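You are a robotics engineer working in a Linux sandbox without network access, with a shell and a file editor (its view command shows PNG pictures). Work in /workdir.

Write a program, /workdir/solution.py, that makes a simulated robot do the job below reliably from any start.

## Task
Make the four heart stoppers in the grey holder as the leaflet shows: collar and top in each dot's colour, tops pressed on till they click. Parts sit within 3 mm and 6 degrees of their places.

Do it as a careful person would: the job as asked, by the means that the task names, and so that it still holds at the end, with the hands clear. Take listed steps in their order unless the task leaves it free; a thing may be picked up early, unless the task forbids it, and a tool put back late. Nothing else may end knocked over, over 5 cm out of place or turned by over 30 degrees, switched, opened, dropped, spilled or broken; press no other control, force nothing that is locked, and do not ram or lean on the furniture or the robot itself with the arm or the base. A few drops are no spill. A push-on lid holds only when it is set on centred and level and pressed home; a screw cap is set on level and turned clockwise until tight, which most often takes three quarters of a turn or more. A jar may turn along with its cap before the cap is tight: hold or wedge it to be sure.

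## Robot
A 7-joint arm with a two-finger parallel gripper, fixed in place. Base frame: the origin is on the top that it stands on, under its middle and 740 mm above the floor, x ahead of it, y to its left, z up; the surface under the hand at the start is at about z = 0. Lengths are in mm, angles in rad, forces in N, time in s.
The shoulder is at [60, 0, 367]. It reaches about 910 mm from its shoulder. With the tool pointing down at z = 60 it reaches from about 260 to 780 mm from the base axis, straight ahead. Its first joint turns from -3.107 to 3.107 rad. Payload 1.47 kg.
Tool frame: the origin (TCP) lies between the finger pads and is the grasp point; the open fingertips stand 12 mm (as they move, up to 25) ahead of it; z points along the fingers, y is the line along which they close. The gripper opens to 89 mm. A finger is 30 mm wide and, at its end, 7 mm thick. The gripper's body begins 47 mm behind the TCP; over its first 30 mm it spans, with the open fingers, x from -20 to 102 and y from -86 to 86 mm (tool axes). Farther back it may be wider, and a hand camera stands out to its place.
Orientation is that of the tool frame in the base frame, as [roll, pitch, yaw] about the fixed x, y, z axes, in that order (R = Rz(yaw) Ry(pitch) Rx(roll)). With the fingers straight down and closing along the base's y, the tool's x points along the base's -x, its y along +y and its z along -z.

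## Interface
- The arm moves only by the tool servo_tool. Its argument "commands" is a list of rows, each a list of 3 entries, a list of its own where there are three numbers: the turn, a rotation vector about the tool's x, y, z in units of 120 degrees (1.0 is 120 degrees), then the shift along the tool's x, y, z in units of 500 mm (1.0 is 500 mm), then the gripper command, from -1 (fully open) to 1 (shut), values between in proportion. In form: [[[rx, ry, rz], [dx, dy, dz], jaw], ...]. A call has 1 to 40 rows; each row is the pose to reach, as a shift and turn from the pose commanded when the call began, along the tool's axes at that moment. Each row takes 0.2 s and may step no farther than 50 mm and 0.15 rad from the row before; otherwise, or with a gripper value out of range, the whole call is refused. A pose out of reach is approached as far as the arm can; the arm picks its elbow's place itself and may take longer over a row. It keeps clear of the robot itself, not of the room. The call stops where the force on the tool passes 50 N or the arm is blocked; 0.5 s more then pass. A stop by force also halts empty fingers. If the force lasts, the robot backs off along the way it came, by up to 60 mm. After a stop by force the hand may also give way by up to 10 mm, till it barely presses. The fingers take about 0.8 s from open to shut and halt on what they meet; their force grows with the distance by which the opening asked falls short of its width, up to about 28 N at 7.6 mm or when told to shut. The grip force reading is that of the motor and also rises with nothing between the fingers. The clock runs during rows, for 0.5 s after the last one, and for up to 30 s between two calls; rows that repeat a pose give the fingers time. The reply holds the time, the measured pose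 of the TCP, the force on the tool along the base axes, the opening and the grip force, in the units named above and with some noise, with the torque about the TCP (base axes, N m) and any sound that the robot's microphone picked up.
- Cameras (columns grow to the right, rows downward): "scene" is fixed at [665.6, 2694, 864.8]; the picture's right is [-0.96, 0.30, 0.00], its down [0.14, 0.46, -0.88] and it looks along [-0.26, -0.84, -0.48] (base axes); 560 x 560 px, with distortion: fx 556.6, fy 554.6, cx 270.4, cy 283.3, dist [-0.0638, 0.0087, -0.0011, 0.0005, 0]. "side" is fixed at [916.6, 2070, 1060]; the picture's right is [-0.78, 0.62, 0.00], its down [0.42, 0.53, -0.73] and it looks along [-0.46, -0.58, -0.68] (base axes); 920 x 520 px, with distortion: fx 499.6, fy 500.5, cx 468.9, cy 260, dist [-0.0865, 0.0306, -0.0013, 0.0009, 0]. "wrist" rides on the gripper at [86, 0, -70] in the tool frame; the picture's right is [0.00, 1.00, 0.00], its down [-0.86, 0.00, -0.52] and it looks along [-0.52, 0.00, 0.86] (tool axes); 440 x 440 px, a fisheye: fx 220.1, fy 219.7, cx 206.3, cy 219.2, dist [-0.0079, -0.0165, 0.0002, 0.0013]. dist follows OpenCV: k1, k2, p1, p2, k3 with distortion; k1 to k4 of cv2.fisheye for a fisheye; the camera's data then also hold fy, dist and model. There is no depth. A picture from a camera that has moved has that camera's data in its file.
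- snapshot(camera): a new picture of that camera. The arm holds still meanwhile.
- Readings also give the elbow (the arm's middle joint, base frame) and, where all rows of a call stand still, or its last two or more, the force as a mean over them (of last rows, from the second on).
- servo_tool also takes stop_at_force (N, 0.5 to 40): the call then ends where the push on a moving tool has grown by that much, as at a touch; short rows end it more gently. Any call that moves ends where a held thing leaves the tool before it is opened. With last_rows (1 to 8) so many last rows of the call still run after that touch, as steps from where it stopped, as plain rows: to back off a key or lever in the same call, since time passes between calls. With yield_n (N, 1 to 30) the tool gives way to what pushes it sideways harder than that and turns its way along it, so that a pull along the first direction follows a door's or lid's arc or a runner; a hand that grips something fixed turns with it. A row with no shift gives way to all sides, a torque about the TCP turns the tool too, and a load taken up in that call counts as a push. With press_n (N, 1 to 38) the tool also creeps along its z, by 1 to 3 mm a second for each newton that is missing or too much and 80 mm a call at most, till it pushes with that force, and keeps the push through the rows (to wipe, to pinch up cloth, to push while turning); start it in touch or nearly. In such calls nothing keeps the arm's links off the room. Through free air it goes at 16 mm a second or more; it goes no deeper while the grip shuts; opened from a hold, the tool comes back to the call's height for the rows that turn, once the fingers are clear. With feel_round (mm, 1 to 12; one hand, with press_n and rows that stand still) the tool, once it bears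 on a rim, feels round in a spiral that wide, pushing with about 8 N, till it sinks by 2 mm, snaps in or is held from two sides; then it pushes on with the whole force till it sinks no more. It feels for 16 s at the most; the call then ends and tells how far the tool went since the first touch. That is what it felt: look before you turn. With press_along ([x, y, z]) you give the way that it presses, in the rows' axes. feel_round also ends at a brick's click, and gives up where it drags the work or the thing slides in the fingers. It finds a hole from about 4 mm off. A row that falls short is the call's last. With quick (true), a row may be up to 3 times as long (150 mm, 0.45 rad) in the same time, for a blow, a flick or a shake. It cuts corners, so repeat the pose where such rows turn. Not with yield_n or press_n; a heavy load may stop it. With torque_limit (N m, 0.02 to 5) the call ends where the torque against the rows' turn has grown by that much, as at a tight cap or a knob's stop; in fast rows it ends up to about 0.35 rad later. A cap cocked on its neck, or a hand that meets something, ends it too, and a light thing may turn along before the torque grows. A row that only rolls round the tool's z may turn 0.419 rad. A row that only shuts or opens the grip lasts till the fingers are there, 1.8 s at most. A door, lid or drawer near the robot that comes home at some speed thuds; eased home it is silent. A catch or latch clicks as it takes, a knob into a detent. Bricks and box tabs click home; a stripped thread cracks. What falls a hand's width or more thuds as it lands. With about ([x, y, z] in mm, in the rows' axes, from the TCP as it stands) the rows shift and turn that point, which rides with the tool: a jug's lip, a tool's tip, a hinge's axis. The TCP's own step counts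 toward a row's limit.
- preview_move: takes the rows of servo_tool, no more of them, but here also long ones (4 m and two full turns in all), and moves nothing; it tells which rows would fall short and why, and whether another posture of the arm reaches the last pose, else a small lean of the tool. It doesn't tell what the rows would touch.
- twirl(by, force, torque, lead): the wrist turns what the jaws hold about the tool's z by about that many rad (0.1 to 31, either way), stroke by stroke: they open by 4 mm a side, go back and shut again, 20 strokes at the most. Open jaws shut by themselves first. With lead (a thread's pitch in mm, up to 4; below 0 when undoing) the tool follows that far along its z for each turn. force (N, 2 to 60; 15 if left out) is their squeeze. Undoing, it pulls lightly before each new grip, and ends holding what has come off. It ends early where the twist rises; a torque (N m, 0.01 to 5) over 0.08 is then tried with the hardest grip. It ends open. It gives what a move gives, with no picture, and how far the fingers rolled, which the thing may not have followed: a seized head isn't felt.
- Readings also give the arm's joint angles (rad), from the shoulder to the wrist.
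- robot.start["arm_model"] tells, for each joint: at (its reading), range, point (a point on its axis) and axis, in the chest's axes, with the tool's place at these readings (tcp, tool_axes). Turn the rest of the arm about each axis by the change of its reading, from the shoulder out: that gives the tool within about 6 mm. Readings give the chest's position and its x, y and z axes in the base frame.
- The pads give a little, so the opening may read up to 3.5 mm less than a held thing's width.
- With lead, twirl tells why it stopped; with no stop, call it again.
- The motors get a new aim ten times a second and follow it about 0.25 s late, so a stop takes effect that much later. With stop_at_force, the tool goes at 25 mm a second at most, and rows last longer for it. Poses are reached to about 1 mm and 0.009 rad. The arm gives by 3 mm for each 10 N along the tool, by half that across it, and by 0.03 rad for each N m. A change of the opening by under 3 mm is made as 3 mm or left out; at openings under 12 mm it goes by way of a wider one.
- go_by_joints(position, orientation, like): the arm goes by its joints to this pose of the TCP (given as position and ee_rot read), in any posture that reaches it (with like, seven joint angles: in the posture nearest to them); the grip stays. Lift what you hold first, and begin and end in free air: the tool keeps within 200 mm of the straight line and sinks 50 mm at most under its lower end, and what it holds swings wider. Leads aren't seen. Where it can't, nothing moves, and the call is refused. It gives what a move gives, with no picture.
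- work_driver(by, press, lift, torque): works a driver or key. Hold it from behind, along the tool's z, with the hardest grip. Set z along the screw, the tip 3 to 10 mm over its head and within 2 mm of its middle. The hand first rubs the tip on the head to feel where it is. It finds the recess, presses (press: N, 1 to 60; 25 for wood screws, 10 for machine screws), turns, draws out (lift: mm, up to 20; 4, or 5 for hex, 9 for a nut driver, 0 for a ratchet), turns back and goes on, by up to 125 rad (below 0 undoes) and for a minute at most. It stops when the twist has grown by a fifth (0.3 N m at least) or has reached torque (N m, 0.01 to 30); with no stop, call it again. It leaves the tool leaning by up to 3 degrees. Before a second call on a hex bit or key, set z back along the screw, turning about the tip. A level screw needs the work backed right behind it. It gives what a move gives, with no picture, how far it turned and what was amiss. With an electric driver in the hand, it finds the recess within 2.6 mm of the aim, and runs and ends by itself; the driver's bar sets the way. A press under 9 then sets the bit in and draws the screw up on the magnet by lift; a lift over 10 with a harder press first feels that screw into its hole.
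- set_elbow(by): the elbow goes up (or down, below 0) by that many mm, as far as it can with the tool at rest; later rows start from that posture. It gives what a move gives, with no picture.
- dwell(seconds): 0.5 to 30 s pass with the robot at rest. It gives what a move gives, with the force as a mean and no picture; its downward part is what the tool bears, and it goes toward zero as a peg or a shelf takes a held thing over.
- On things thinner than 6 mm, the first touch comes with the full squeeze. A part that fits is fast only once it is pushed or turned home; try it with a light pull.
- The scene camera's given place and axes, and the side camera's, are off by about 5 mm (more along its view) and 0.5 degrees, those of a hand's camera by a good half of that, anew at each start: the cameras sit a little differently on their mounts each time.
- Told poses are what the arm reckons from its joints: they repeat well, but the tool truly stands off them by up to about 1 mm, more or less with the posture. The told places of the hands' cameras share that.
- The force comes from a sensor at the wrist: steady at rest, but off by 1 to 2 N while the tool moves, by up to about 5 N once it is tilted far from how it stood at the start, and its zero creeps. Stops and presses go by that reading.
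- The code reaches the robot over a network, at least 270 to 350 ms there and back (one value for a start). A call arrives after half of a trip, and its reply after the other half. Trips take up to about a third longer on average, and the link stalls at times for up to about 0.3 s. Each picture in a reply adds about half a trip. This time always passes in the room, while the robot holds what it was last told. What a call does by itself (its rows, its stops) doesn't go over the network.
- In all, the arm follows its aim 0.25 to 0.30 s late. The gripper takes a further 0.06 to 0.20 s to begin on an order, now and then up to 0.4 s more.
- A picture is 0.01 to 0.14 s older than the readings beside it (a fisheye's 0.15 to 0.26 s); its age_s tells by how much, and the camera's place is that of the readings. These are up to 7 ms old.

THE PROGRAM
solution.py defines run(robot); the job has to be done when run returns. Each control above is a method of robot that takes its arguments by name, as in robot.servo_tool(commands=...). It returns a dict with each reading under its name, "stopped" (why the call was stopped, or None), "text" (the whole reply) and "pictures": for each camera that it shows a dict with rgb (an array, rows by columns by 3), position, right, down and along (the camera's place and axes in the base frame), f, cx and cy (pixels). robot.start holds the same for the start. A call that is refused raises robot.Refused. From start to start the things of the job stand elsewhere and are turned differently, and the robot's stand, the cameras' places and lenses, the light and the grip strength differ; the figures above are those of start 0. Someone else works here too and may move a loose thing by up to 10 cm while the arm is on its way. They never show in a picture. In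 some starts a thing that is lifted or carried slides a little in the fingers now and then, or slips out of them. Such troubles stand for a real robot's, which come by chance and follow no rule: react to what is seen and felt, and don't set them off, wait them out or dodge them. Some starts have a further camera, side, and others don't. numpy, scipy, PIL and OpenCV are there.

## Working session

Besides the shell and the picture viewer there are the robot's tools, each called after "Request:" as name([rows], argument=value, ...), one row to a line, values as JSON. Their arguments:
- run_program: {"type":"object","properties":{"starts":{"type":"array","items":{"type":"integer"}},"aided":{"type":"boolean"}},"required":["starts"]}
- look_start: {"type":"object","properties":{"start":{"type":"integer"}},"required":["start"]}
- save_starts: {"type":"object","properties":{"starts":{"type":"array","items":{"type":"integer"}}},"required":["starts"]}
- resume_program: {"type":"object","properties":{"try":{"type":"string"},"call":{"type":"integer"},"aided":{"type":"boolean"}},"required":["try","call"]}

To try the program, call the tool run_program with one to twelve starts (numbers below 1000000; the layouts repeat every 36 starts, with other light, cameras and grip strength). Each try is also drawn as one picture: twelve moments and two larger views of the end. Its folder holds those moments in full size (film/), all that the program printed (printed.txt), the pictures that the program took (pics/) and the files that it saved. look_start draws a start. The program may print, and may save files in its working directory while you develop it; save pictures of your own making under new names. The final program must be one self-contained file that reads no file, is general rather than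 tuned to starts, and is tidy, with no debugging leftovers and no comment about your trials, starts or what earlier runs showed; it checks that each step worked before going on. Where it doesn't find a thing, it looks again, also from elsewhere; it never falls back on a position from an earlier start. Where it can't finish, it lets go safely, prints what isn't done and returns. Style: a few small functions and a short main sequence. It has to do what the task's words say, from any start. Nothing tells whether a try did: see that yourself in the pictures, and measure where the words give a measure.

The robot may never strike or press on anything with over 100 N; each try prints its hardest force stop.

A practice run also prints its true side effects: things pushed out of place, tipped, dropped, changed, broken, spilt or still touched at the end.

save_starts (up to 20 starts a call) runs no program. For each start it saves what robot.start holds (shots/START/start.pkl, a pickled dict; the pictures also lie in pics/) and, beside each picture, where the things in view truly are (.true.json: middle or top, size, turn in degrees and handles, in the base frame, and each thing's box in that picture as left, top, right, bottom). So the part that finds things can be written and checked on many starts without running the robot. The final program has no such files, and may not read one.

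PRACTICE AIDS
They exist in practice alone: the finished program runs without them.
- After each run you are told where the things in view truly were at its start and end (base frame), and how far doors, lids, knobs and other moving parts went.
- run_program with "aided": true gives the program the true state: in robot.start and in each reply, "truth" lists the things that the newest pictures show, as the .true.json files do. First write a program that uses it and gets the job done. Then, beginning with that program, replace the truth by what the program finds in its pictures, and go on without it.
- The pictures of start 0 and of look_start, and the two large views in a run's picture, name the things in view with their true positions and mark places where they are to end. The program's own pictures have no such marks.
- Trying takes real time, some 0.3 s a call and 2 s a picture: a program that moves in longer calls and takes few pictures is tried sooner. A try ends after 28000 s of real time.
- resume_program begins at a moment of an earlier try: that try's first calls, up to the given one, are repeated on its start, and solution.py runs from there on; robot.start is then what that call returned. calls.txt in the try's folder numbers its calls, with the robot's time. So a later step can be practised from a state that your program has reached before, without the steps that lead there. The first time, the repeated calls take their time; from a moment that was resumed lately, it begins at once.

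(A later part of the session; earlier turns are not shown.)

```bash
cd /workdir; ls; wc -l src/*.py; cat build.sh; cat src/p1.py src/p2.py
```

```text
__pycache__
build.sh
c1.py
c2.py
c3.py
cam.py
data.py
dev.py
e1.py
e2.py
e3.py
e4.py
exp_base.py
exp_kin.py
lay.py
layouts.pkl
lg.py
mock.py
mont.py
par.sh
pics
pth.py
refs.py
rp.py
runs
shots
slide.py
solution.py
src
src_020
src_023
start0
t1.py
t10.py
t11.py
t12.py
t13.py
t14.py
t15.py
t16.py
t17.py
t2.py
t20.py
t21.py
t22.py
t3.py
t30.py
t31.py
t32.py
t33.py
t34.py
t4.py
t40.py
t41.py
t42.py
t43.py
t44.py
t45.py
t5.py
t50.py
t51.py
t52.py
t53.py
t54.py
t55.py
t56.py
t6.py
t7.py
t8.py
t9.py
tplan.py
tr.py
v
vis.py
world.py
  181 src/p1.py
   77 src/p2.py
  134 src/p3.py
  231 src/p4.py
  157 src/p5.py
  121 src/p6.py
  215 src/p7.py
  278 src/p8.py
 1394 total
#!/bin/bash
# build.sh [dev]
cd /workdir; cat src/p[1-8].py > solution.py; [ "$1" = dev ] && cat dev.py >> solution.py; python -m py_compile solution.py && wc -l solution.py
"""Makes the four heart stoppers in the grey holder: stoppers, then collars, then tops.

Lengths are in mm, poses are 4 x 4 matrices in the base frame, and most functions take whole arrays of them.
"""
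import itertools
from contextlib import suppress
from dataclasses import dataclass, replace

import cv2
import numpy as np
from numpy.linalg import inv, norm
from scipy import ndimage
from scipy.optimize import least_squares
from scipy.spatial import ConvexHull
from scipy.spatial.transform import Rotation

X, Y, Z = np.eye(3)
COLOURS = ("red", "yellow", "teal", "purple")


class Setback(Exception):
    """A step did not work; it may be tried again."""


class NoWay(Setback):
    """The arm has not set out, because it can't get past what is in between."""


# ---------------------------------------------------------------- poses

def shift(vector):
    vector = np.asarray(vector, float)
    pose = np.tile(np.eye(4), vector.shape[:-1] + (1, 1))
    pose[..., :3, 3] = vector
    return pose


def turn(vector, degrees=1.0):
    """The turn about a unit vector by so many degrees, or by a rotation vector given in degrees."""
    vector = np.multiply.outer(np.radians(degrees), vector)
    pose = shift(0 * vector)
    pose[..., :3, :3] = Rotation.from_rotvec(vector.reshape(-1, 3)).as_matrix().reshape(vector.shape + (3,))
    return pose


def moved(pose, points):
    return points @ pose[..., :3, :3].swapaxes(-1, -2) + pose[..., None, :3, 3]


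def where(pose):
    return pose[..., :3, 3]


def bearing(vector):
    return np.degrees(np.arctan2(vector[..., 1], vector[..., 0]))


def lean(pose):
    """How many degrees the z axis of a pose is off the vertical."""
    return np.degrees(np.arccos(np.clip(pose[..., 2, 2], -1, 1)))


def grid(*axes):
    return np.array(list(itertools.product(*axes)), float)


DOWN = turn(Y, 180)


# ---------------------------------------------------------------- shapes of things

WAYS = np.array([way / norm(way) for way in grid(*[range(-2, 3)] * 3) if abs(way).max() == 2])


class Solid:
    """A convex piece of a thing, with the look that it has in a picture and its edges cut into short strokes."""

    def __init__(self, look, *points):
        self.look, self.points = look, np.vstack(points)
        self.reach = (self.points @ WAYS.T).max(0)
        self.low, self.high = self.points.min(0), self.points.max(0)
        hull, strokes, sides = ConvexHull(self.points), [], []
        self.planes, length = hull.equations, max(6, norm(self.high - self.low) / 25)
        for face, corner in itertools.product(range(len(self.planes)), range(3)):
            planes = self.planes[[face, hull.neighbors[face, corner]]]
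            start, end = self.points[np.sort(np.delete(hull.simplices[face], corner))]
            if np.cross(planes[0, :3], planes[1, :3]) @ (end - start) > 1e-6:
                cuts = np.linspace(start, end, int(norm(end - start) / length) + 2)
                strokes += zip(cuts, cuts[1:])
                sides += [planes] * (len(cuts) - 1)
        self.strokes, self.sides = np.array(strokes), np.array(sides)
        self.sharp = (self.sides[:, 0, :3] * self.sides[:, 1, :3]).sum(1) < 0.5


def box(x, y, z):
    return grid(x, y, z)


def rod(radius, z, x=0, y=0):
    return np.vstack([moved(shift([x, y, level]) @ turn(Z, np.arange(0, 360, 18)), radius * X[None])[:, 0] for level in z])


HOLES = grid([-93, -31, 31, 93], [6], [40])
DOTS = grid([-93, -31, 31, 93], [-23], [40])
LOBES = [moved(turn(X, 90), rod(14.5, (-9, 9), x, 34.5)) for x in (-9.5, 9.5)]
SHAPES = {
    "stopper": [Solid("steel", rod(13, (34, 48))), Solid("steel", rod(4, (48, 72))),
                Solid("dark", rod(7.3, [11]), rod(9.5, [28])), Solid(None, rod(5, [0]), rod(9.5, [34]))],
    "collar": [Solid("own", rod(15, (0, 12)))],
    "top": [Solid("own", *LOBES, box((-9.5, 9.5), (-9, 9), [14])), Solid("neck", rod(11, (0, 14))), Solid("dark", rod(4, (0, 0.1)))],
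    "holder": [Solid("plain", box((-126, 126), (-37, 37), (0, 40))), Solid("grey", box((-126, 126), (-37, 37), (39.9, 40))),
               *[Solid("dark", rod(10, (39.9, 40), x, y)) for x, y, _ in HOLES],
               *[Solid("any", rod(7.5, (39.9, 40), x, y)) for x, y, _ in DOTS]],
    "block": [Solid("wood", box((-50, 50), (-54, 54), (0, 38))),
              *[Solid("dark", rod(10.5, (37.9, 38), x, y)) for x, y in grid((-29, 29), (-32, 32))]],
    "board": [Solid("wood", box((-64, 64), (-70, 70), (0, 16))),
              *[Solid(None, rod(3.5, (16, 27), x, y)) for x, y in grid((-41, 41), (-46, 46))]],
    "leaflet": [Solid("grey", box((-210, 210), (0, 1), [0]), box((-210, 210), (150, 152), [265])),
                Solid(None, box((-213, 213), (-4, 190), [0]), box((-213, 213), (146, 190), [270])),
                *[Solid(None, box(x, (0, 190), [0]), box(x, (130, 190), [270])) for x in ((-2000, -520), (520, 2000))],
                Solid(None, box((-2000, 2000), (195, 500), (0, 1500)))],
    "clutter": [Solid(None, rod(50, (0, 45)))],
    "stand": [Solid("plain", box((-135, 137), (-127, 212), (70, 100))), Solid("plain", rod(100, (0, 70), 0, 40)),
              Solid("plain", rod(68, (100, 430), 60)), Solid(None, rod(70, (100, 1200), -100, 172))],
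}
MIDDLE = {"stopper": 41, "collar": 6, "top": 24.5, "holder": 20, "block": 19, "board": 8, "leaflet": 0, "clutter": 0, "stand": 0}
SEAT_HEIGHT = {"stopper": 6, "collar": 54, "top": 66}


@dataclass(eq=False)
class Thing:
    """Its pose is that of the middle of its underside, with z up as it stands when in use."""
    kind: str
    colour: str
    pose: np.ndarray
    slot: int = None
    sureness: float = 0
    shown: float = 0

    def __str__(self):
        return f"{self.colour} {self.kind}" if self.colour else self.kind

    @property
    def middle(self):
        return where(self.pose @ shift(MIDDLE[self.kind] * Z))

    @property
    def balls(self):
        """Points all over it, as balls of no size."""
        points = moved(self.pose, np.vstack([solid.points[::3] for solid in SHAPES[self.kind]]))
        return np.column_stack([points, np.zeros(len(points))])

    @property
    def upright(self):
        return bool(lean(self.pose) < 30)


def seat(kind, slot):
    """The pose on the holder where a part belongs."""
    return shift(HOLES[slot] * [1, 1, 0] + SEAT_HEIGHT[kind] * Z)


def clearance(balls, things, enough=30):
    """The least gap between the things and each set of balls (x, y, z, radius)."""
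    flat = balls.reshape(-1, 4).T.copy()
    gaps = np.full(flat.shape[1], float(enough))
    for thing in things:
        solids = SHAPES[thing.kind]
        corners = moved(thing.pose, np.vstack([solid.points for solid in solids]))[..., None]
        close = np.flatnonzero(np.maximum(corners.min(0) - flat[:3], flat[:3] - corners.max(0)).max(0) < flat[3] + enough)
        local = thing.pose[:3, :3].T @ (flat[:3, close] - thing.pose[:3, 3:])
        for solid in solids:
            near = np.maximum(solid.low[:, None] - local, local - solid.high[:, None]).max(0) < flat[3, close] + enough
            found = (WAYS @ local[:, near] - solid.reach[:, None]).max(0) - flat[3, close[near]]
            gaps[close[near]] = np.minimum(gaps[close[near]], found)
    return gaps.reshape(balls.shape[:-1]).min(-1)


def moved_balls(pose, balls):
    centres = moved(pose, balls[:, :3])
    return np.concatenate([centres, np.broadcast_to(balls[:, 3:], centres.shape[:-1] + (1,))], -1)


# ---------------------------------------------------------------- the arm

SHOULDER, CAMERA = np.array([60.0, 0, 0]), np.array([86.0, 0, -70])
HAND = np.vstack([grid([0], (-22, 22), (-102, -128), [42]), grid([0], [0], (-170, -205, -240, -275), [52]),
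                  [[0, 0, -62, 16], [84, 0, -72, 25], [55, 0, -95, 30]]])


def fingertip(gap):
    """How far the fingertips stand ahead of the TCP at an opening."""
    return np.sqrt(55 ** 2 - (gap / 2 - 9) ** 2) - 30.1


def finger_balls(gap):
    """Points on the two fingers and balls round their knuckles, in the tool frame."""
    profile = [(0, 0), (7, 0), (13.5, 12), (13.5, 25), (13.5, 37), (0, 12), (0, 25)]
    balls = [(x, out, back, 0) for x in np.linspace(-15, 15, 5) for out, back in profile]
    balls += [(x, out, back, 15) for x in (-5, 5) for out, back in [(12, 50), (26, 62), (30 - gap / 4, 88)]]
    balls = np.array(balls) * [1, 1, -1, 1] + [0, gap / 2, fingertip(gap), 0]
    return np.vstack([balls, balls * [1, -1, 1, 1]])


class Kinematics:
    """Tool poses from joint angles and back, from the arm's own model."""

    def __init__(self, start):
        model, chest = start["arm_model"], shift(start["chest position"])
        chest[:3, :3] = np.transpose(start["chest axes"])
        self.zero = np.array(model["at"])
        self.low, self.high = (np.array(model["range"]) + [0.1, -0.1]).T
        self.points = moved(chest, np.array(model["point"]))
        self.axes = np.array(model["axis"]) @ chest[:3, :3].T
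        self.axes /= norm(self.axes, axis=1, keepdims=True)
        self.twists = np.zeros((7, 4, 4))
        self.twists[:, :3, :3] = np.cross(np.eye(3), self.axes[:, None])
        self.twists[:, :3, 3] = np.cross(self.points, self.axes)
        self.tool = chest @ shift(model["tcp"])
        self.tool[:3, :3] = Rotation.from_matrix(chest[:3, :3] @ np.transpose(model["tool_axes"])).as_matrix()

    def forward(self, joints):
        """The tool's poses, and a point on and the direction of each joint's axis."""
        pose, points, axes = np.eye(4), [], []
        for angle, twist, point, axis in zip((joints - self.zero).T[..., None, None], self.twists, self.points, self.axes):
            pose = pose @ (np.eye(4) + np.sin(angle) * twist + (1 - np.cos(angle)) * (twist @ twist))
            points.append(pose[:, :3, :3] @ point + where(pose))
            axes.append(pose[:, :3, :3] @ axis)
        return pose @ self.tool, np.stack(points, 1), np.stack(axes, 1)

    def seed(self, goals, roll):
        """Elbow-up postures to start a search from, with the forearm rolled by so much."""
        joints = np.tile([0, 0.4, 0, 2.0, roll, 0.7, 0], (len(goals), 1))
        joints[:, 0] = np.radians(bearing(where(goals @ shift(-240 * Z)) - SHOULDER))
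        rest = inv(self.forward(joints)[0]) @ goals
        joints[:, 6] = np.arctan2(rest[:, 1, 0] - rest[:, 0, 1], rest[:, 0, 0] + rest[:, 1, 1])
        return joints

    def inverse(self, goals, joints, steps=25):
        """Joint angles for the goals near the given ones, and whether they reach them."""
        for step in range(steps):
            pose, points, axes = self.forward(joints)
            rest = Rotation.from_matrix(goals[:, :3, :3] @ pose[:, :3, :3].swapaxes(1, 2)).as_rotvec()
            error = np.hstack([(where(goals) - where(pose)) / 250, rest])
            slopes = np.concatenate([np.cross(axes, where(pose)[:, None] - points) / 250, axes], 2)
            pull = -joints * [0, 0, 0.3, 0, 0.02, 0, 0.02] * (step < steps - 8)
            wanted = error - np.einsum("nji,nj->ni", slopes, pull)
            change = pull + (slopes @ np.linalg.solve(slopes.swapaxes(1, 2) @ slopes + 1e-3 * np.eye(6), wanted[..., None]))[..., 0]
            joints = np.clip(joints + change / np.maximum(1, 2 * abs(change).max(1, keepdims=True)), self.low, self.high)
        return joints, norm(error, axis=1) < 0.005

    def balls(self, joints):
        """Balls round the wrist joint, the forearm, the elbow and the upper arm."""
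        _, points, axes = self.forward(joints)
        wrist, elbow = points[:, 5], points[:, 3]
        centres = [wrist + side * axes[:, 5] for side in (-30, 30)] + [wrist - back * axes[:, 4] for back in (60, 120, 190)]
        centres = np.stack(centres + [elbow, elbow - 80 * axes[:, 2]], 1)
        return np.concatenate([centres, np.full_like(centres[..., :1], 60)], 2)
```

```bash
cd /workdir; cat src/p3.py src/p6.py
```

```text
# ---------------------------------------------------------------- choosing grips and ways

SPINS = turn(Z, np.arange(0, 360, 15))
FLIPS = turn(Z, np.array([0, 180]))
HOVER = 95


def tool_in_grip(tilt, low, width):
    """The tool's pose for jaws that close along y on a line rising from the origin, their lowest corner at z = low."""
    side = 1 if tilt >= 0 else -1
    corner = [side * max(15 - abs(tilt) / 3, -10), 0, low]
    return shift(corner) @ DOWN @ turn(Y, tilt) @ shift([15 * side, 0, -fingertip(width)])


def grips(part):
    """The ways to hold a part: tool poses in its frame, its widths there, costs, and the turns that leave it alike."""
    if part.kind == "top" and abs(part.pose[2, 1]) < 0.5 and lean(part.pose) < 110:
        lines = [(shift(19 * Z), 18, 0), *[(shift([x, 0, 25]), 18, 4) for x in (-13, 13)], (shift(22 * Z) @ turn(Z, 90), 48, 3)]
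        spins = FLIPS
    elif part.upright:
        lines = [(shift(33.5 * Z), 26, 0), (shift(49 * Z), 8, 4)] if part.kind == "stopper" else [(np.eye(4), 30, 0)]
        spins = SPINS
    elif part.kind == "top":
        flat = turn(X, -90 * np.sign(part.pose[2, 1])) @ shift(-9 * Z)
        lines = [(shift(z * Z) @ turn(Y, 90), 48, abs(z - 34.5) / 10) for z in (29.5, 34.5, 39.5)]
        lines += [(shift(24.5 * Z), 49, 0), *[(shift([3 * side, 0, 23.5]) @ turn(Y, 31 * side), 54, 4) for side in (-1, 1)]]
        lines, spins = [(line @ flat @ flip, width, cost) for line, width, cost in lines for flip in FLIPS], FLIPS[:1]
    else:
        radius = 13 if part.kind == "stopper" else 15
        flat = shift(MIDDLE[part.kind] * Z) @ turn(Z, bearing(part.pose[2, :2])) @ turn(Y, 90) @ shift(-radius * Z)
        lines, spins = [(flat @ flip, 2 * radius, 0) for flip in FLIPS], FLIPS[:1]
    lows = (1.5, 5) if part.kind != "collar" else (1.5, 3)
    found = [(line @ tool_in_grip(tilt, low, width), width, cost + (low - 1.5) / 8)
             for line, width, cost in lines for tilt in range(-70, 71, 10) for low in lows]
    return *map(np.array, zip(*found)), spins


def way_back(poses, rise):
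    """The poses drawn back from a grip: 15 mm straight up, then on along the tool, but steeply."""
    back = -poses[..., :3, 2] * [1, 1, 0]
    back = back / np.maximum(1, norm(back, axis=-1, keepdims=True) / 0.6) + Z
    return shift(min(rise, 15) * Z + max(rise - 15, 0) * back) @ poses


def straight_up(poses, rise):
    return shift(rise * Z) @ poses


def crowding(gap):
    return np.where(gap > 0, 6 * np.exp(-np.maximum(gap, 0) / 4), np.inf)


def postures(arm, poses, above, things):
    """The best posture for each pose that leads on to the one above it: its cost, and its joint angles up there."""
    model, count = arm.model, len(poses)
    seeds = np.vstack([model.seed(poses, roll) for roll in (0, -1.6, 1.6)])
    joints, reached = model.inverse(np.tile(poses, (3, 1, 1)), seeds)
    upper, reached_above = model.inverse(np.tile(above, (3, 1, 1)), joints, steps=10)
    balls = model.balls(joints)
    gap = np.minimum(clearance(balls, things), (balls[..., 2] - balls[..., 3]).min(1))
    slack = np.minimum(np.minimum(joints, upper) - model.low, model.high - np.maximum(joints, upper)).min(1)
    awkward = 2 * np.exp(-np.array([slack / 0.12, joints[:, 3] / 0.4, abs(joints[:, 5]) / 0.2])).sum(0)
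    twisted = 6 * joints[:, 2] ** 2 + abs(joints[:, 4]) / 8 + (joints[:, 5] < 0)
    cost = crowding(gap) + awkward + twisted + abs(upper - joints).max(1) ** 2 + abs(upper - arm.joints).max(1) / 10
    cost += sum(8 * np.exp(-(norm(upper - failed, axis=1) / 0.4) ** 2) for failed in arm.failures)
    best = np.where(reached & reached_above & (abs(joints[:, 2]) < 0.7), cost, np.inf).reshape(3, count)
    pick = best.argmin(0) * count + np.arange(count)
    return best.min(0), upper[pick]


def rate(arm, poses, gap, things, way, cargo=None):
    """How hard it is to come to tool poses along a way and go back with any cargo: costs, and joint angles up there."""
    balls = np.vstack([finger_balls(gap), HAND])
    cost, joints = lean(poses @ DOWN) / 30, np.zeros((len(poses), 7))
    cost[moved_balls(poses, balls).dot([0, 0, 1, -1]).min(1) < 0.5] = np.inf
    least = np.full(len(poses), np.inf)
    for rise, spare in ((0, 5), (6, 0), (18, 0), (40, 0), (65, 0), (HOVER, 0)):
        live = np.isfinite(cost)
        raised = way(poses[live], rise)
        gaps = clearance(moved_balls(raised, balls), things)
        if cargo and rise > 15:
            gaps = np.minimum(gaps, clearance(moved_balls(raised @ inv(poses[live]), cargo.balls), things) + 4)
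        least[live] = np.minimum(least[live], gaps + spare)
        cost[np.flatnonzero(live)[gaps < 0]] = np.inf
    cost += crowding(least)
    live = np.isfinite(cost)
    if live.any():
        extra, joints[live] = postures(arm, poses[live], way(poses[live], HOVER), things)
        cost[live] += extra
    return cost, joints


@dataclass
class Grip:
    cost: float
    hold: np.ndarray
    width: float
    opening: float
    joints: np.ndarray
    taken: np.ndarray


def choose_grip(arm, part, goals, goal_costs, things):
    """The best grip on a part with which it can also be put at one of the goal poses, or None."""
    holds, widths, costs, spins = grips(part)
    others = [thing for thing in things if thing is not part]
    found = []
    for width, (play, extra) in itertools.product(np.unique(widths), [(18, 0), (10, 1)]):
        styles = np.flatnonzero(widths == width)
        poses = (part.pose @ spins[:, None] @ holds[styles]).reshape(-1, 4, 4)
        cost, joints = rate(arm, poses, width + play, others, way_back, part)
        for column, style in enumerate(styles):
            best = cost[column::len(styles)].argmin()
            index = best * len(styles) + column
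            found.append((style, Grip(cost[index] + costs[style] + extra, spins[best] @ holds[style], width, width + play, joints[index], part.pose)))
    best, placing = None, {}
    for style, grip in sorted(found, key=lambda entry: entry[1].cost):
        if not grip.cost < (best.cost if best else np.inf):
            break
        if style not in placing:
            placing[style] = choose_goal(arm, holds[style], grip.width, goals, goal_costs, others)[0]
        grip.cost += placing[style]
        if grip.cost < (best.cost if best else np.inf):
            best = grip
    return best


def choose_goal(arm, hold, width, goals, goal_costs, things):
    """The best of the goal poses for a part held so: its cost, its number, and the joint angles above it."""
    cost, joints = rate(arm, goals @ hold, width + 10, things, straight_up)
    best = (cost + goal_costs).argmin()
    return cost[best] + goal_costs[best], best, joints[best]


# ---------------------------------------------------------------- moving

RAISED = np.array([0, -0.37, 0, 2.4, 0, 1.2, 0])


def effort(way):
    return norm(np.diff(way, axis=0) * [3, 4, 3, 3, 1.5, 2, 0.5], axis=1).sum()


class Arm:
    """The robot's controls in terms of poses. It keeps track of the pose last commanded and of the part in the hand."""

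    def __init__(self, robot):
        self.robot, self.model, self.mount = robot, Kinematics(robot.start), np.eye(4)
        self.opening, self.load, self.grip, self.clicks, self.failures = 89, None, None, 0, []
        self.note(robot.start, None)

    def note(self, reply, aim):
        self.pose = shift(reply["position"])
        self.pose[:3, :3] = Rotation.from_euler("xyz", reply["ee_rot"]).as_matrix()
        self.joints, self.gap = np.array(reply["joint angles"]), reply["finger_gap"]
        self.stopped = bool(reply["stopped"]) or "out of reach" in reply["text"]
        self.clicks += "heard: snap" in reply["text"]
        self.aim = self.pose if self.stopped or aim is None else aim
        if self.load:
            self.load.pose = self.pose @ inv(self.grip.hold)
            if self.gap < self.grip.width - 5:
                lost, self.load = self.load, None
                raise Setback(f"the {lost} left the fingers")

    def servo(self, poses, **options):
        steps = inv(self.aim) @ np.array(poses)
        turns = Rotation.from_matrix(steps[:, :3, :3]).as_rotvec(degrees=True) / 120
        rows = [[rotation, offset, 1 - self.opening / 44.5] for rotation, offset in zip(turns.tolist(), (where(steps) / 500).tolist())]
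        self.note(self.robot.servo_tool(commands=rows, **options), poses[-1])

    def move(self, *goals, step=20, touch=None):
        """Goes straight from goal to goal, so many mm a row; with touch, till it pushes with so many N."""
        poses = []
        for start, goal in zip((self.aim, *goals), goals):
            rest = inv(start) @ goal
            rotation = Rotation.from_matrix(rest[:3, :3]).as_rotvec(degrees=True)
            shares = np.linspace(0, 1, int(max(norm(where(rest)) / step, norm(rotation) / 5)) + 2)[1:, None]
            poses += list(start @ shift(shares * where(rest)) @ turn(shares * rotation))
        for some in np.array_split(np.array(poses + poses[-1:]), len(poses) // 32 + 1):
            self.servo(some, **({"stop_at_force": touch} if touch else {}))
            if self.stopped:
                break

    def jaws(self, opening):
        self.opening = float(np.clip(opening, 0, 89))
        self.servo([self.aim] * 3)

    def balls(self):
        """Balls round the hand and what it holds, in the tool frame."""
        held = [replace(self.load, pose=inv(self.grip.hold)).balls] if self.load else []
        return np.vstack([HAND, finger_balls(self.gap), *held])

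    def gaps(self, joints, things):
        """How far the arm and its load keep in each posture from the things, and from anything low on the table."""
        balls = np.concatenate([moved_balls(self.model.forward(joints)[0], self.balls()), self.model.balls(joints)], 1)
        return np.minimum(clearance(balls, things), (balls[..., 2] - balls[..., 3]).min(1) - 60)

    def passes(self, start, end, things):
        """Whether the way between two postures is clear; next to its ends it may be as tight as they are."""
        length = abs(end - start).max()
        gone = np.linspace(0, length, int(length / 0.05) + 2)
        gaps = self.gaps(np.linspace(start, end, len(gone)), things)
        return (gaps + 3 > np.minimum(np.minimum(gaps[0] + 30 * gone, gaps[-1] + 30 * gone[::-1]), 20)).all()

    def detours(self, ways, things):
        """More ways out of a tight place: some of those known, each led on by rising, drawing in or swinging aside."""
        ways = sorted(ways, key=lambda way: norm((way[-1] - RAISED)[1:6]))
        ways = [ways[int(len(ways) * share ** 3)] for share in DICE.random(60)]
        ends = np.array([way[-1] for way in ways])
        steps = np.where([1, 0, 0, 0, 0, 0, 1], 0, RAISED - ends) * DICE.choice([0, 1, 1.5], ends.shape)
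        steps += DICE.normal(size=ends.shape) * [0.5, 0, 0, 0.2, 0.1, 0.2, 0.1]
        vias = np.clip(ends + steps * DICE.random((60, 1)), np.minimum(ends, self.model.low), np.maximum(ends, self.model.high))
        roomy = (self.gaps(vias, things) > 20) & (vias[:, 1] > -0.45)
        return [[*way, via] for way, via, good in zip(ways, vias, roomy) if good and self.passes(way[-1], via, things)]

    def route(self, joints, things):
        """The corners of a short and clear way to a posture."""
        outs, ins = [[self.joints]], [[joints]]
        for _ in range(8):
            pairs = list(itertools.product(outs, ins))
            ways = [np.array(out + back[::-1]) for out, back in pairs]
            halfway = self.gaps(np.array([(out[-1] + back[-1]) / 2 for out, back in pairs]), things)
            for index in sorted(np.flatnonzero(halfway > 17 * (len(ways) > 1)), key=lambda index: effort(ways[index]))[:200]:
                if self.passes(pairs[index][0][-1], pairs[index][1][-1], things):
                    return ways[index]
            outs, ins = outs[-30:] + self.detours(outs, things), ins[-30:] + self.detours(ins, things)
        self.failures.append(joints)
        raise NoWay("there is no clear way for the arm")

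    def swing(self, pose, joints):
        """Goes to a pose by the joints; where the robot refuses that, the tool is led along the same way."""
        angles = Rotation.from_matrix(pose[:3, :3]).as_euler("xyz")
        try:
            reply = self.robot.go_by_joints(position=where(pose).tolist(), orientation=angles.tolist(), like=joints.tolist())
        except self.robot.Refused:
            self.move(*self.model.forward(np.linspace(self.joints, joints, 12))[0][1:-1], pose)
        else:
            self.note(reply, pose)

    def travel(self, goal, joints, things):
        """Goes to a pose in a posture, past the things."""
        corners = self.route(joints, things)
        legs = [np.linspace(a, b, int(abs(b - a)[:6].max() / 0.9) + 2)[1:] for a, b in itertools.pairwise(corners) if any(a != b)]
        stops = np.vstack(legs)
        for pose, stop in zip([*self.model.forward(stops)[0][:-1], goal], stops):
            self.swing(pose, stop)
            if self.stopped:
                self.failures.append(joints)
                raise Setback("the arm was stopped on its way")

    def look(self):
        picture = self.robot.snapshot(camera="wrist")["pictures"]["wrist"]
        return View(picture, self.pose, self.gap, self.mount)
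```

```bash
cd /workdir; cat src/p7.py src/p8.py
```

```text
# ---------------------------------------------------------------- keeping track of the table

FINDERS = {"holder": find_holder, "leaflet": find_leaflet, "block": find_wood, "board": find_wood,
           "collar": find_collars, "top": find_tops, "stopper": find_stoppers}
LOOKOUTS = np.array([turn(Z, way) @ turn(Y, tilt) @ turn(Z, spin) @ DOWN @ shift(-height / np.cos(np.radians(tilt)) * Z)
                     for way, tilt, height, spin in grid(range(0, 360, 45), (0, 20, 40), (140, 200), range(0, 360, 60))])


def ring(radius, height, bearings, side):
    """Tool poses on a ring round the shoulder, the camera looking along it."""
    return shift(SHOULDER) @ turn(Z, np.array(bearings)) @ shift([radius, 0, height]) @ turn(Z, 90 * side) @ DOWN


def distinct(things):
    """The things without those that stand at the place of an earlier one."""
    return [thing for count, thing in enumerate(things) if all(norm(thing.middle - other.middle) > 30 for other in things[:count])]


class Scene:
    """Where the things are, and the pictures taken since the last of them was moved."""

    def __init__(self, arm):
        self.arm, self.views, self.things = arm, [], [Thing("stand", None, np.eye(4))]
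        self.holder, self.colours, self.spots, self.missed, self.pressed, self.stale = None, None, None, [], set(), True
        self.rounds = itertools.cycle([(600, 1), (580, -1), (640, 1), (500, -1), (520, 1), (660, -1)])

    def loose(self, kind):
        return [thing for thing in self.things if thing.kind == kind and thing.slot is None]

    def seated(self, kind):
        return {thing.slot: thing for thing in self.things if thing.kind == kind and thing.slot is not None}

    @property
    def due(self):
        """The kind of part whose turn it is in the leaflet's order, or None when all are in."""
        return next((kind for kind in SEAT_HEIGHT if len(self.seated(kind)) < 4), None)

    def others(self, part):
        return [thing for thing in self.things if thing is not part]

    def look(self):
        self.views.append(self.arm.look())
        return self.views[-1]

    def rate_lookouts(self, poses):
        costs, joints = postures(self.arm, poses, poses, self.things)
        return np.where(clearance(moved_balls(poses, self.arm.balls()), self.things) > 20, costs, np.inf), joints

    def tour(self, poses):
        """Looks from each of the poses that can be reached."""
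        for pose in poses:
            costs, joints = self.rate_lookouts(pose[None])
            if np.isfinite(costs[0]):
                with suppress(NoWay):
                    self.arm.travel(pose, joints[0], self.things)
                    self.look()

    def inspect(self, point, along=0 * Z):
        """Looks at a point from nearby, from two new sides; if a line is given, by preference along that."""
        poses = shift(point) @ LOOKOUTS
        eyes, enough = where(poses @ shift(CAMERA)) - point, len(self.views) + 2
        distances = norm(eyes, axis=1)
        for _ in range(8):
            costs = self.rate_lookouts(poses)[0] + distances / 40 - 6 * abs(eyes @ along) / distances
            for view in self.views:
                costs += 5 * np.exp(-(norm(point + eyes - where(view.pose), axis=1) / 110) ** 2)
            self.tour(poses[[costs.argmin()]])
            if len(self.views) == enough:
                return

    def candidates(self, kind, colour, region, support):
        """What may be things of a kind in a region of the table map, on the table itself or on a support."""
        size = SHAPES[support.kind][0].high if support else 0 * Z
        if support:
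            region = region & (abs(moved(inv(support.pose), TABLE)) <= size).all(2)
        found = FINDERS[kind](Thing(kind, colour, shift(size * Z)), self.views, self.others(support), region)
        return [thing for thing in found if kind not in SEAT_HEIGHT or clearance(thing.balls, self.loose("leaflet")) > -10]

    def trust(self, thing):
        """How sure it is that a thing is there, less a little for each time that one like it proved not to be."""
        misses = sum(str(other) == str(thing) and norm(other.middle - thing.middle) < 30 for other in self.missed)
        return thing.sureness - 0.08 * misses

    def search(self, kind, colour=None, count=1, looks=0, near=None):
        """Up to so many things of a kind that the pictures show for sure, with a few closer looks at doubtful ones."""
        region = norm(TABLE - SHOULDER, axis=2) < 920
        if near is not None:
            region &= norm((TABLE - near)[..., :2], axis=2) < 40
        elif self.holder:
            region &= norm(TABLE - self.holder.middle, axis=2) < (460 if kind == "leaflet" else 600)
        supports = [thing for thing in self.things if thing.kind in ("holder", "block", "board") and kind in SEAT_HEIGHT]
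        for left in range(looks, -1, -1):
            found = distinct(self.candidates(kind, colour, region, None))
            if sum(self.trust(thing) > BEYOND_DOUBT[kind] for thing in found) < count and (not left or left < looks):
                found += [thing for support in supports for thing in self.candidates(kind, colour, region, support)]
            found = distinct(sorted(found, key=self.trust, reverse=True))[:count]
            doubtful = [thing for thing in found if self.trust(thing) < BEYOND_DOUBT[kind]]
            if not (left and doubtful):
                break
            for thing in doubtful:
                self.inspect(thing.middle)
        return [thing for thing in found if thing.sureness > SURE[kind]]

    def set_holder(self, holder):
        """Takes a new pose of the holder, and moves the parts in it along."""
        for part in self.things:
            if part.slot is not None:
                part.pose = holder.pose @ inv(self.holder.pose) @ part.pose
        self.things, self.holder = self.others(self.holder) + [holder], holder

    def overview(self):
        """Looks round from high up, one way and if need be the other, till the holder and the leaflet are known."""
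        here = bearing(where(self.arm.pose) - SHOULDER)
        side, self.views = -np.sign(here) or 1, []
        for way in (side, -side):
            poses = ring(360, 330, [here, *way * np.arange(-112.5, 113, 25)], way)
            self.tour([pose for pose in poses if not self.holder or way != side or norm(where(pose) - self.holder.middle) < 600])
            here, leaflets = bearing(where(self.arm.pose) - SHOULDER), self.loose("leaflet")
            self.things = [thing for thing in self.things if thing.kind == "stand" or thing.slot is not None]
            holders = self.search("holder")
            for holder in holders:
                self.set_holder(holder)
            self.things += self.search("leaflet") or leaflets
            if holders and self.loose("leaflet"):
                return
        raise Setback("the holder and the leaflet are not both in sight")

    def check_seats(self):
        """Looks at the holder from four sides, and notes which parts sit in it."""
        sides = turn(Z, bearing(self.holder.middle - SHOULDER) + np.array([45, 135, 225, 315]))
        self.tour(shift(self.holder.middle + 150 * Z) @ sides @ DOWN @ shift(-30 * X))
        if not self.colours:
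            calibrate(self.views, self.holder)
            self.colours = dot_colours(telling(self.views, self.holder, 4), self.holder)
        self.set_holder(self.refit(self.holder, telling(self.views, self.holder, 4), 2))
        for slot, colour in enumerate(self.colours):
            stack = [part for part in self.things if part.slot == slot]
            if stack and not self.sits(stack[-1], 0.6):
                self.things.remove(stack.pop())
                self.pressed.discard(slot)
            for kind in list(SEAT_HEIGHT)[len(stack):][:1]:
                part = Thing(kind, None if kind == "stopper" else colour, self.holder.pose @ seat(kind, slot), slot)
                self.things += [part] * self.sits(part, 1)

    def sits(self, part, strictness):
        """Whether the pictures show a part at its seat."""
        found = fit(part, telling(self.views, part, 4), self.others(part), (1.5, 1.5, 2, 0, 0, 4 * (part.kind == "top")))
        return bool(found.sureness > strictness * SURE[part.kind] and norm(found.middle - part.middle) < 6)

    def survey(self):
        """Finds everything anew; it looks harder for the kind whose turn it is."""
        self.overview()
        self.check_seats()
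        radius, side = next(self.rounds)
        self.tour(ring(radius, 250, bearing(self.holder.middle - SHOULDER) + np.arange(-60, 61, 20), side))
        for leaflet in self.loose("leaflet"):
            leaflet.pose = fit(leaflet, telling(self.views, leaflet, 8), self.others(leaflet), (15, 15, 0, 0, 0, 2)).pose
        for kind in ("block", "board"):
            self.things += self.search(kind)
        for kind, colour in itertools.product(("collar", "top"), COLOURS):
            if self.colours.index(colour) not in self.seated(kind):
                self.things += self.search(kind, colour, looks=2)
        if len(self.seated("stopper")) < 4:
            self.things += self.search("stopper", count=4 - len(self.seated("stopper")), looks=3)
        self.map_table()
        self.stale = False

    def map_table(self):
        """Notes coloured clutter that is none of the known things, and the spots where the table is seen to be bare."""
        apart = np.all([norm((TABLE - thing.middle)[..., :2], axis=2) > 110 for thing in self.things], 0)
        coloured = overhead(self.views, self.things, "any", 25)
        bare = cv2.erode(blur(overhead(self.views, self.things, "table", 0), 1.5), np.ones((27, 27))) > 0.6
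        self.things += [Thing("clutter", None, shift(place)) for place in blobs(coloured, 30, apart & (blur(coloured, 2) > 0.3), 8)]
        self.spots = TABLE[::8, ::8][(bare & (abs(norm(TABLE - SHOULDER, axis=2) - 455) < 165))[::8, ::8]]

    def free_spots(self, part):
        """A few places on the bare table, near the holder and the part, with room round them and far from what was missed."""
        balls = np.column_stack([self.spots + 5 * Z, np.zeros(len(self.spots))])[:, None]
        shunned = self.loose("stand") + self.missed[-1:] * self.stale
        room = np.minimum(clearance(balls, self.others(part), 100), clearance(balls, shunned, 200) - 100)
        costs, chosen = norm(self.spots - self.holder.middle, axis=1) + norm(self.spots - part.middle, axis=1) / 3 - 8 * room, []
        for index in np.argsort(costs):
            if room[index] > 50 and len(chosen) < 8 and all(norm(self.spots[index] - other) > 60 for other in chosen):
                chosen.append(self.spots[index])
        return chosen

    def refit(self, thing, views, shifts):
        """The thing as the views show it near where it is thought to be."""
        turns = {"holder": 1.5, "top": 8}.get(thing.kind, 0 if thing.upright else 8)
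        held = [self.arm.load] if self.arm.load else []
        return fit(thing, views, self.others(thing) + held, (shifts, shifts, 0, 0, 0, turns))

    def miss(self, thing, how="is no longer where it was"):
        self.missed.append(replace(thing))
        return Setback(f"the {thing} {how}")

    def confirm(self, thing, shifts):
        """The thing as the newest picture shows it; it has to be there."""
        found = self.refit(thing, self.views[-1:], shifts)
        if found.sureness < 0.7 * SURE[thing.kind]:
            raise self.miss(thing)
        return found

    def check_around(self, point):
        """Makes sure that nothing that the newest picture shows well near a point has been moved."""
        view = self.views[-1]
        for thing in self.things:
            shown = norm(view.pixels(thing.middle[None]) - view.centre) < 0.8 * view.focal[0] and norm(thing.middle - point) < 220
            doubted = any(norm(thing.middle - other.middle) < 8 for other in self.missed)
            if shown and not doubted and thing.kind in SURE and thing.slot is None:
                found = self.refit(thing, [view], 3)
                if found.shown > 100 and found.sureness < 0.4 * SURE[thing.kind]:
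                    raise self.miss(thing)


# ---------------------------------------------------------------- the steps of the job

ENGAGED = {"stopper": 34, "collar": 24, "top": 12}
PECKS = [radius * turn(Z, angle)[:3, 0] for radius, step in ((0, 360), (1.7, 60), (0, 360), (3.3, 30)) for angle in range(0, 360, step)]


def lying_rests(scene, part, spots):
    """Poses in which a lying part can be laid down again, and how hard it then is to grip it for standing it up."""
    if part.kind == "top":
        height, tilt, roll, slope = 10, 93 * np.sign(part.pose[2, 1]), 0, -0.5
    else:
        height, tilt, roll, slope = 14, 77, 90 - bearing(part.pose[2, :2]), -0.75
    rest = shift(height * Z) @ turn(X, tilt) @ turn(Z, roll) @ shift(-MIDDLE[part.kind] * Z)
    poses = (shift(spots)[:, None] @ SPINS[::3] @ rest).reshape(-1, 4, 4)
    holds, widths, costs, _ = grips(part)
    handy = (2 * abs(holds[:, 2, 2] - slope) - holds[:, 2, 0] + costs).argmin()
    return poses, np.minimum(rate(scene.arm, poses @ holds[handy], widths[handy] + 18, scene.others(part), way_back)[0], 8)


def goals_for(scene, part, slots):
    """Where a part may go next: poses, their costs, and the slot of each or None for a rest on the table."""
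    spins, rises = FLIPS if part.kind == "top" else SPINS, (2, 12) if part.kind == "stopper" else (0,)
    goals = [(shift(rise * Z) @ scene.holder.pose @ seat(part.kind, slot) @ spin, rise / 8, slot)
             for slot in slots for spin in spins for rise in rises if part.upright or part.kind != "top"]
    spots, detour = scene.free_spots(part), 7 if goals else 0
    goals += [(shift(spot) @ spin, detour + 4 * (part.kind == "stopper"), None) for spot in spots for spin in SPINS[::2]]
    if spots and not part.upright and part.kind != "collar":
        goals += [(pose, cost + 6 + detour, None) for pose, cost in zip(*lying_rests(scene, part, spots))]
    if not goals:
        raise Setback(f"there is no room for the {part}")
    poses, costs, slots = zip(*goals)
    return np.array(poses), np.array(costs), slots


def study(scene, top):
    """Looks closely at a top's faces, to be sure that it is one and how it stands or lies."""
    scene.inspect(top.middle, top.pose[:3, 1] * norm(top.pose[:2, 1]))
    scene.things.remove(top)
    found = scene.search("top", top.colour, looks=1, near=top.middle)
    if not found:
        raise scene.miss(top)
    span = (3, 3, 0, 0, 0, 6) if found[0].upright else (3, 3, 3, 6, 6, 6)
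    top.pose = fit(found[0], telling(scene.views, found[0], 5), scene.things, span).pose
    scene.things.append(top)


def sight(scene, part):
    """Finds a part again in a new picture, and checks what stands round it."""
    scene.look()
    part.pose = scene.confirm(part, 5).pose
    if part.kind == "top":
        part.pose = scene.refit(part, scene.views[-4:], 5).pose
    scene.check_around(part.middle)


def pick(scene, part, grip):
    arm = scene.arm
    arm.jaws(grip.opening)
    arm.travel(way_back(part.pose @ grip.hold, HOVER), grip.joints, scene.things)
    sight(scene, part)
    arm.move(way_back(part.pose @ grip.hold, 50), touch=5)
    if not arm.stopped:
        sight(scene, part)
        arm.move(way_back(part.pose @ grip.hold, 15), part.pose @ grip.hold, step=3, touch=5)
    goal = part.pose @ grip.hold
    if norm(where(arm.pose) - where(goal)) < 3:
        arm.jaws(0)
        if abs(arm.gap - grip.width) < 4:
            part.pose = shift(arm.pose[:3, 1] * (arm.pose[:3, 1] @ (where(arm.pose) - where(goal)))) @ part.pose
            arm.load, arm.grip, scene.views = part, replace(grip, hold=inv(part.pose) @ arm.pose), []
            scene.things.remove(part)
        else:
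            arm.jaws(grip.opening)
    arm.move(*[way_back(goal, rise) for rise in (15, HOVER) if way_back(goal, rise)[2, 3] > arm.pose[2, 3]], step=10)
    if not arm.load:
        arm.failures.append(grip.joints)
        raise scene.miss(part, "could not be gripped")


def see_slide(scene):
    """Finds out from a new picture how far the part has slid down in the fingers, unless the camera looks that way."""
    arm, part, view = scene.arm, scene.arm.load, scene.look()
    ray = where(view.pose) - part.middle
    found = fit(replace(part, pose=straight_up(part.pose, -3)), [view], [], (0, 0, 8, 0, 0, 0))
    if ray[2] < 0.92 * norm(ray) and found.sureness > SURE[part.kind]:
        part.pose, arm.grip.hold = found.pose, inv(found.pose) @ arm.pose


def release(scene):
    """Opens the fingers and rises from the part."""
    arm = scene.arm
    scene.things += [arm.load] if arm.load else []
    arm.load, scene.views = None, []
    arm.jaws(arm.gap + 12)
    arm.move(straight_up(arm.aim, 20), straight_up(arm.aim, HOVER), step=10)


def let_go(scene):
    """Lowers whatever is in the hand till it touches, and leaves it there."""
    scene.arm.move(straight_up(scene.arm.aim, -scene.arm.aim[2, 3]), step=3, touch=3)
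    release(scene)


def height_over(arm, goal):
    return arm.load.pose[2, 3] - goal[2, 3]


def set_down(scene, goal):
    """Lowers the part to a rest on the table and leaves it there."""
    arm, part = scene.arm, scene.arm.load
    scene.look()
    scene.check_around(where(goal))
    arm.move(straight_up(goal @ arm.grip.hold, 20), touch=4)
    arm.move(straight_up(goal @ arm.grip.hold, -8), step=1.2, touch=3)
    if height_over(arm, goal) > 19:
        arm.move(straight_up(goal @ arm.grip.hold, HOVER))
        scene.things.append(Thing("clutter", None, shift(where(goal))))
        raise Setback(f"something is in the way of the {part}")
    release(scene)
    part.pose = shift((where(part.pose) - where(goal)) * [1, 1, 0]) @ goal
    sight(scene, part)


def thread(scene, goal):
    """Lowers the part into its hole or over its stud, trying round the place while it lands on the rim."""
    arm, depth, landings = scene.arm, ENGAGED[scene.arm.load.kind], []
    for offset in PECKS:
        tool = shift(offset) @ goal @ arm.grip.hold
        arm.move(straight_up(tool, max([depth + 8, *np.add(landings, 4)])), step=8, touch=4)
        arm.move(straight_up(tool, -3 * (arm.load.kind != "stopper")), step=1.2, touch=4)
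        landings.append(height_over(arm, goal))
        if landings[-1] < 0.6 * max(depth, *landings):
            return
        arm.move(straight_up(arm.aim, 5))
    arm.move(straight_up(arm.aim, 60))
    raise Setback(f"the {arm.load} does not go on")


def put_in(scene, goal, slot):
    """Puts the part in the hand at its seat; a top is pressed on as hard as the fingers can hold it."""
    arm, part = scene.arm, scene.arm.load
    place = inv(scene.holder.pose) @ goal
    for rise in (HOVER, ENGAGED[part.kind] + 34):
        if rise < HOVER:
            arm.move(straight_up(goal @ arm.grip.hold, rise), touch=5)
        see_slide(scene)
        scene.set_holder(scene.confirm(scene.holder, 3))
        goal = scene.holder.pose @ place
    thread(scene, goal)
    if part.kind == "top":
        landed, clicks = arm.aim, arm.clicks
        arm.move(straight_up(landed, -17), step=1, touch=23)
        arm.move(straight_up(landed, -2))
        if arm.clicks > clicks:
            scene.pressed.add(slot)
    release(scene)
    part.pose = scene.holder.pose @ seat(part.kind, slot)
    scene.look()
    scene.confirm(part, 2)
    part.slot = slot


def press(scene, top):
    """Presses a top that sits on its stud from above, with the fingers shut, till it clicks or is all the way down."""
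    arm = scene.arm
    poses = shift((49 + fingertip(0)) * Z) @ top.pose @ FLIPS @ DOWN
    costs, joints = rate(arm, poses, 0, scene.loose("leaflet"), straight_up)
    home, clicks = poses[costs.argmin()], arm.clicks
    arm.jaws(0)
    arm.travel(straight_up(home, HOVER), joints[costs.argmin()], scene.things)
    scene.look()
    scene.confirm(scene.holder, 3)
    arm.move(straight_up(home, 10), touch=5)
    arm.move(straight_up(home, -28), step=1.3, touch=30)
    down = abs(arm.pose[2, 3] - home[2, 3]) < 3
    arm.move(straight_up(home, 10), straight_up(home, HOVER))
    if arm.clicks == clicks and not down:
        raise Setback(f"the {top} does not click")
    scene.pressed.add(top.slot)


def carry(scene, slots):
    """Takes the part in the hand to one of the slots, or else to a rest on the table."""
    arm, part = scene.arm, scene.arm.load
    goals, costs, slots = goals_for(scene, replace(part, pose=arm.grip.taken), slots)
    cost, best, joints = choose_goal(arm, arm.grip.hold, arm.grip.width, goals, costs, scene.things)
    if not np.isfinite(cost):
        arm.failures.append(arm.grip.joints)
        let_go(scene)
        raise Setback(f"the {part} can be put nowhere as it is held")
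    arm.travel(straight_up(goals[best] @ arm.grip.hold, HOVER), joints, scene.things)
    if slots[best] is None:
        set_down(scene, goals[best])
    else:
        put_in(scene, goals[best], slots[best])


def slots_for(scene, part):
    """The slots that a part may go to now."""
    if part.kind != scene.due:
        return []
    if part.kind == "stopper":
        return [slot for slot in range(4) if slot not in scene.seated("stopper")]
    return [scene.colours.index(part.colour)]


def advance(scene):
    """Takes one part a move further; tops are stood up, the highest first, before the collars that they may lie on."""
    lying = sorted((top for top in scene.loose("top") if not top.upright), key=lambda top: -top.middle[2])
    ready = [part for part in scene.loose(scene.due) if part not in lying]
    for part in ready + lying if scene.due == "stopper" else lying + ready:
        if part.kind == "top":
            study(scene, part)
        slots = slots_for(scene, part)
        grip = choose_grip(scene.arm, part, *goals_for(scene, part, slots)[:2], scene.things)
        if grip:
            pick(scene, part, grip)
            return carry(scene, slots)
    raise Setback("none of the parts needed next can be found and gripped")


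def clear_hand(scene):
    """Gets the hand empty, shut and well above the table."""
    arm = scene.arm
    if arm.load:
        carry(scene, [])
    arm.move(straight_up(arm.aim, max(140 - arm.aim[2, 3], 0)))
    arm.jaws(0)
    if arm.gap > 2:
        let_go(scene)
        arm.jaws(0)


def work(scene):
    """Does the next thing that is to be done; says whether the job is finished."""
    if scene.stale:
        clear_hand(scene)
        scene.survey()
    unpressed = [top for slot, top in scene.seated("top").items() if slot not in scene.pressed]
    if unpressed:
        press(scene, unpressed[0])
    elif scene.due:
        advance(scene)
    else:
        scene.check_seats()
        scene.stale = bool(scene.due)
        return len(scene.pressed) == 4
    return False


def leave(scene):
    """Puts down what is in the hand, and draws the arm up and back."""
    arm = scene.arm
    try:
        clear_hand(scene)
        joints = np.where([1, 0, 0, 0, 0, 0, 1], arm.joints, RAISED)
        arm.travel(arm.model.forward(joints[None])[0][0], joints, scene.things)
    except Setback as setback:
        print("While leaving:", setback)
    if arm.load:
        let_go(scene)


def run(robot):
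    scene, setbacks = Scene(Arm(robot)), 0
    for _ in range(80):
        try:
            if setbacks > 20 or work(scene):
                break
        except Setback as setback:
            print("Setback:", setback)
            setbacks, scene.stale = setbacks + 1, True
    leave(scene)
    undone = [f"{kind} at hole {slot + 1}" for kind in SEAT_HEIGHT for slot in range(4)
              if slot not in (scene.pressed if kind == "top" else scene.seated(kind))]
    print("Not done: " + ", ".join(undone) if undone else "All four heart stoppers are made.")
```

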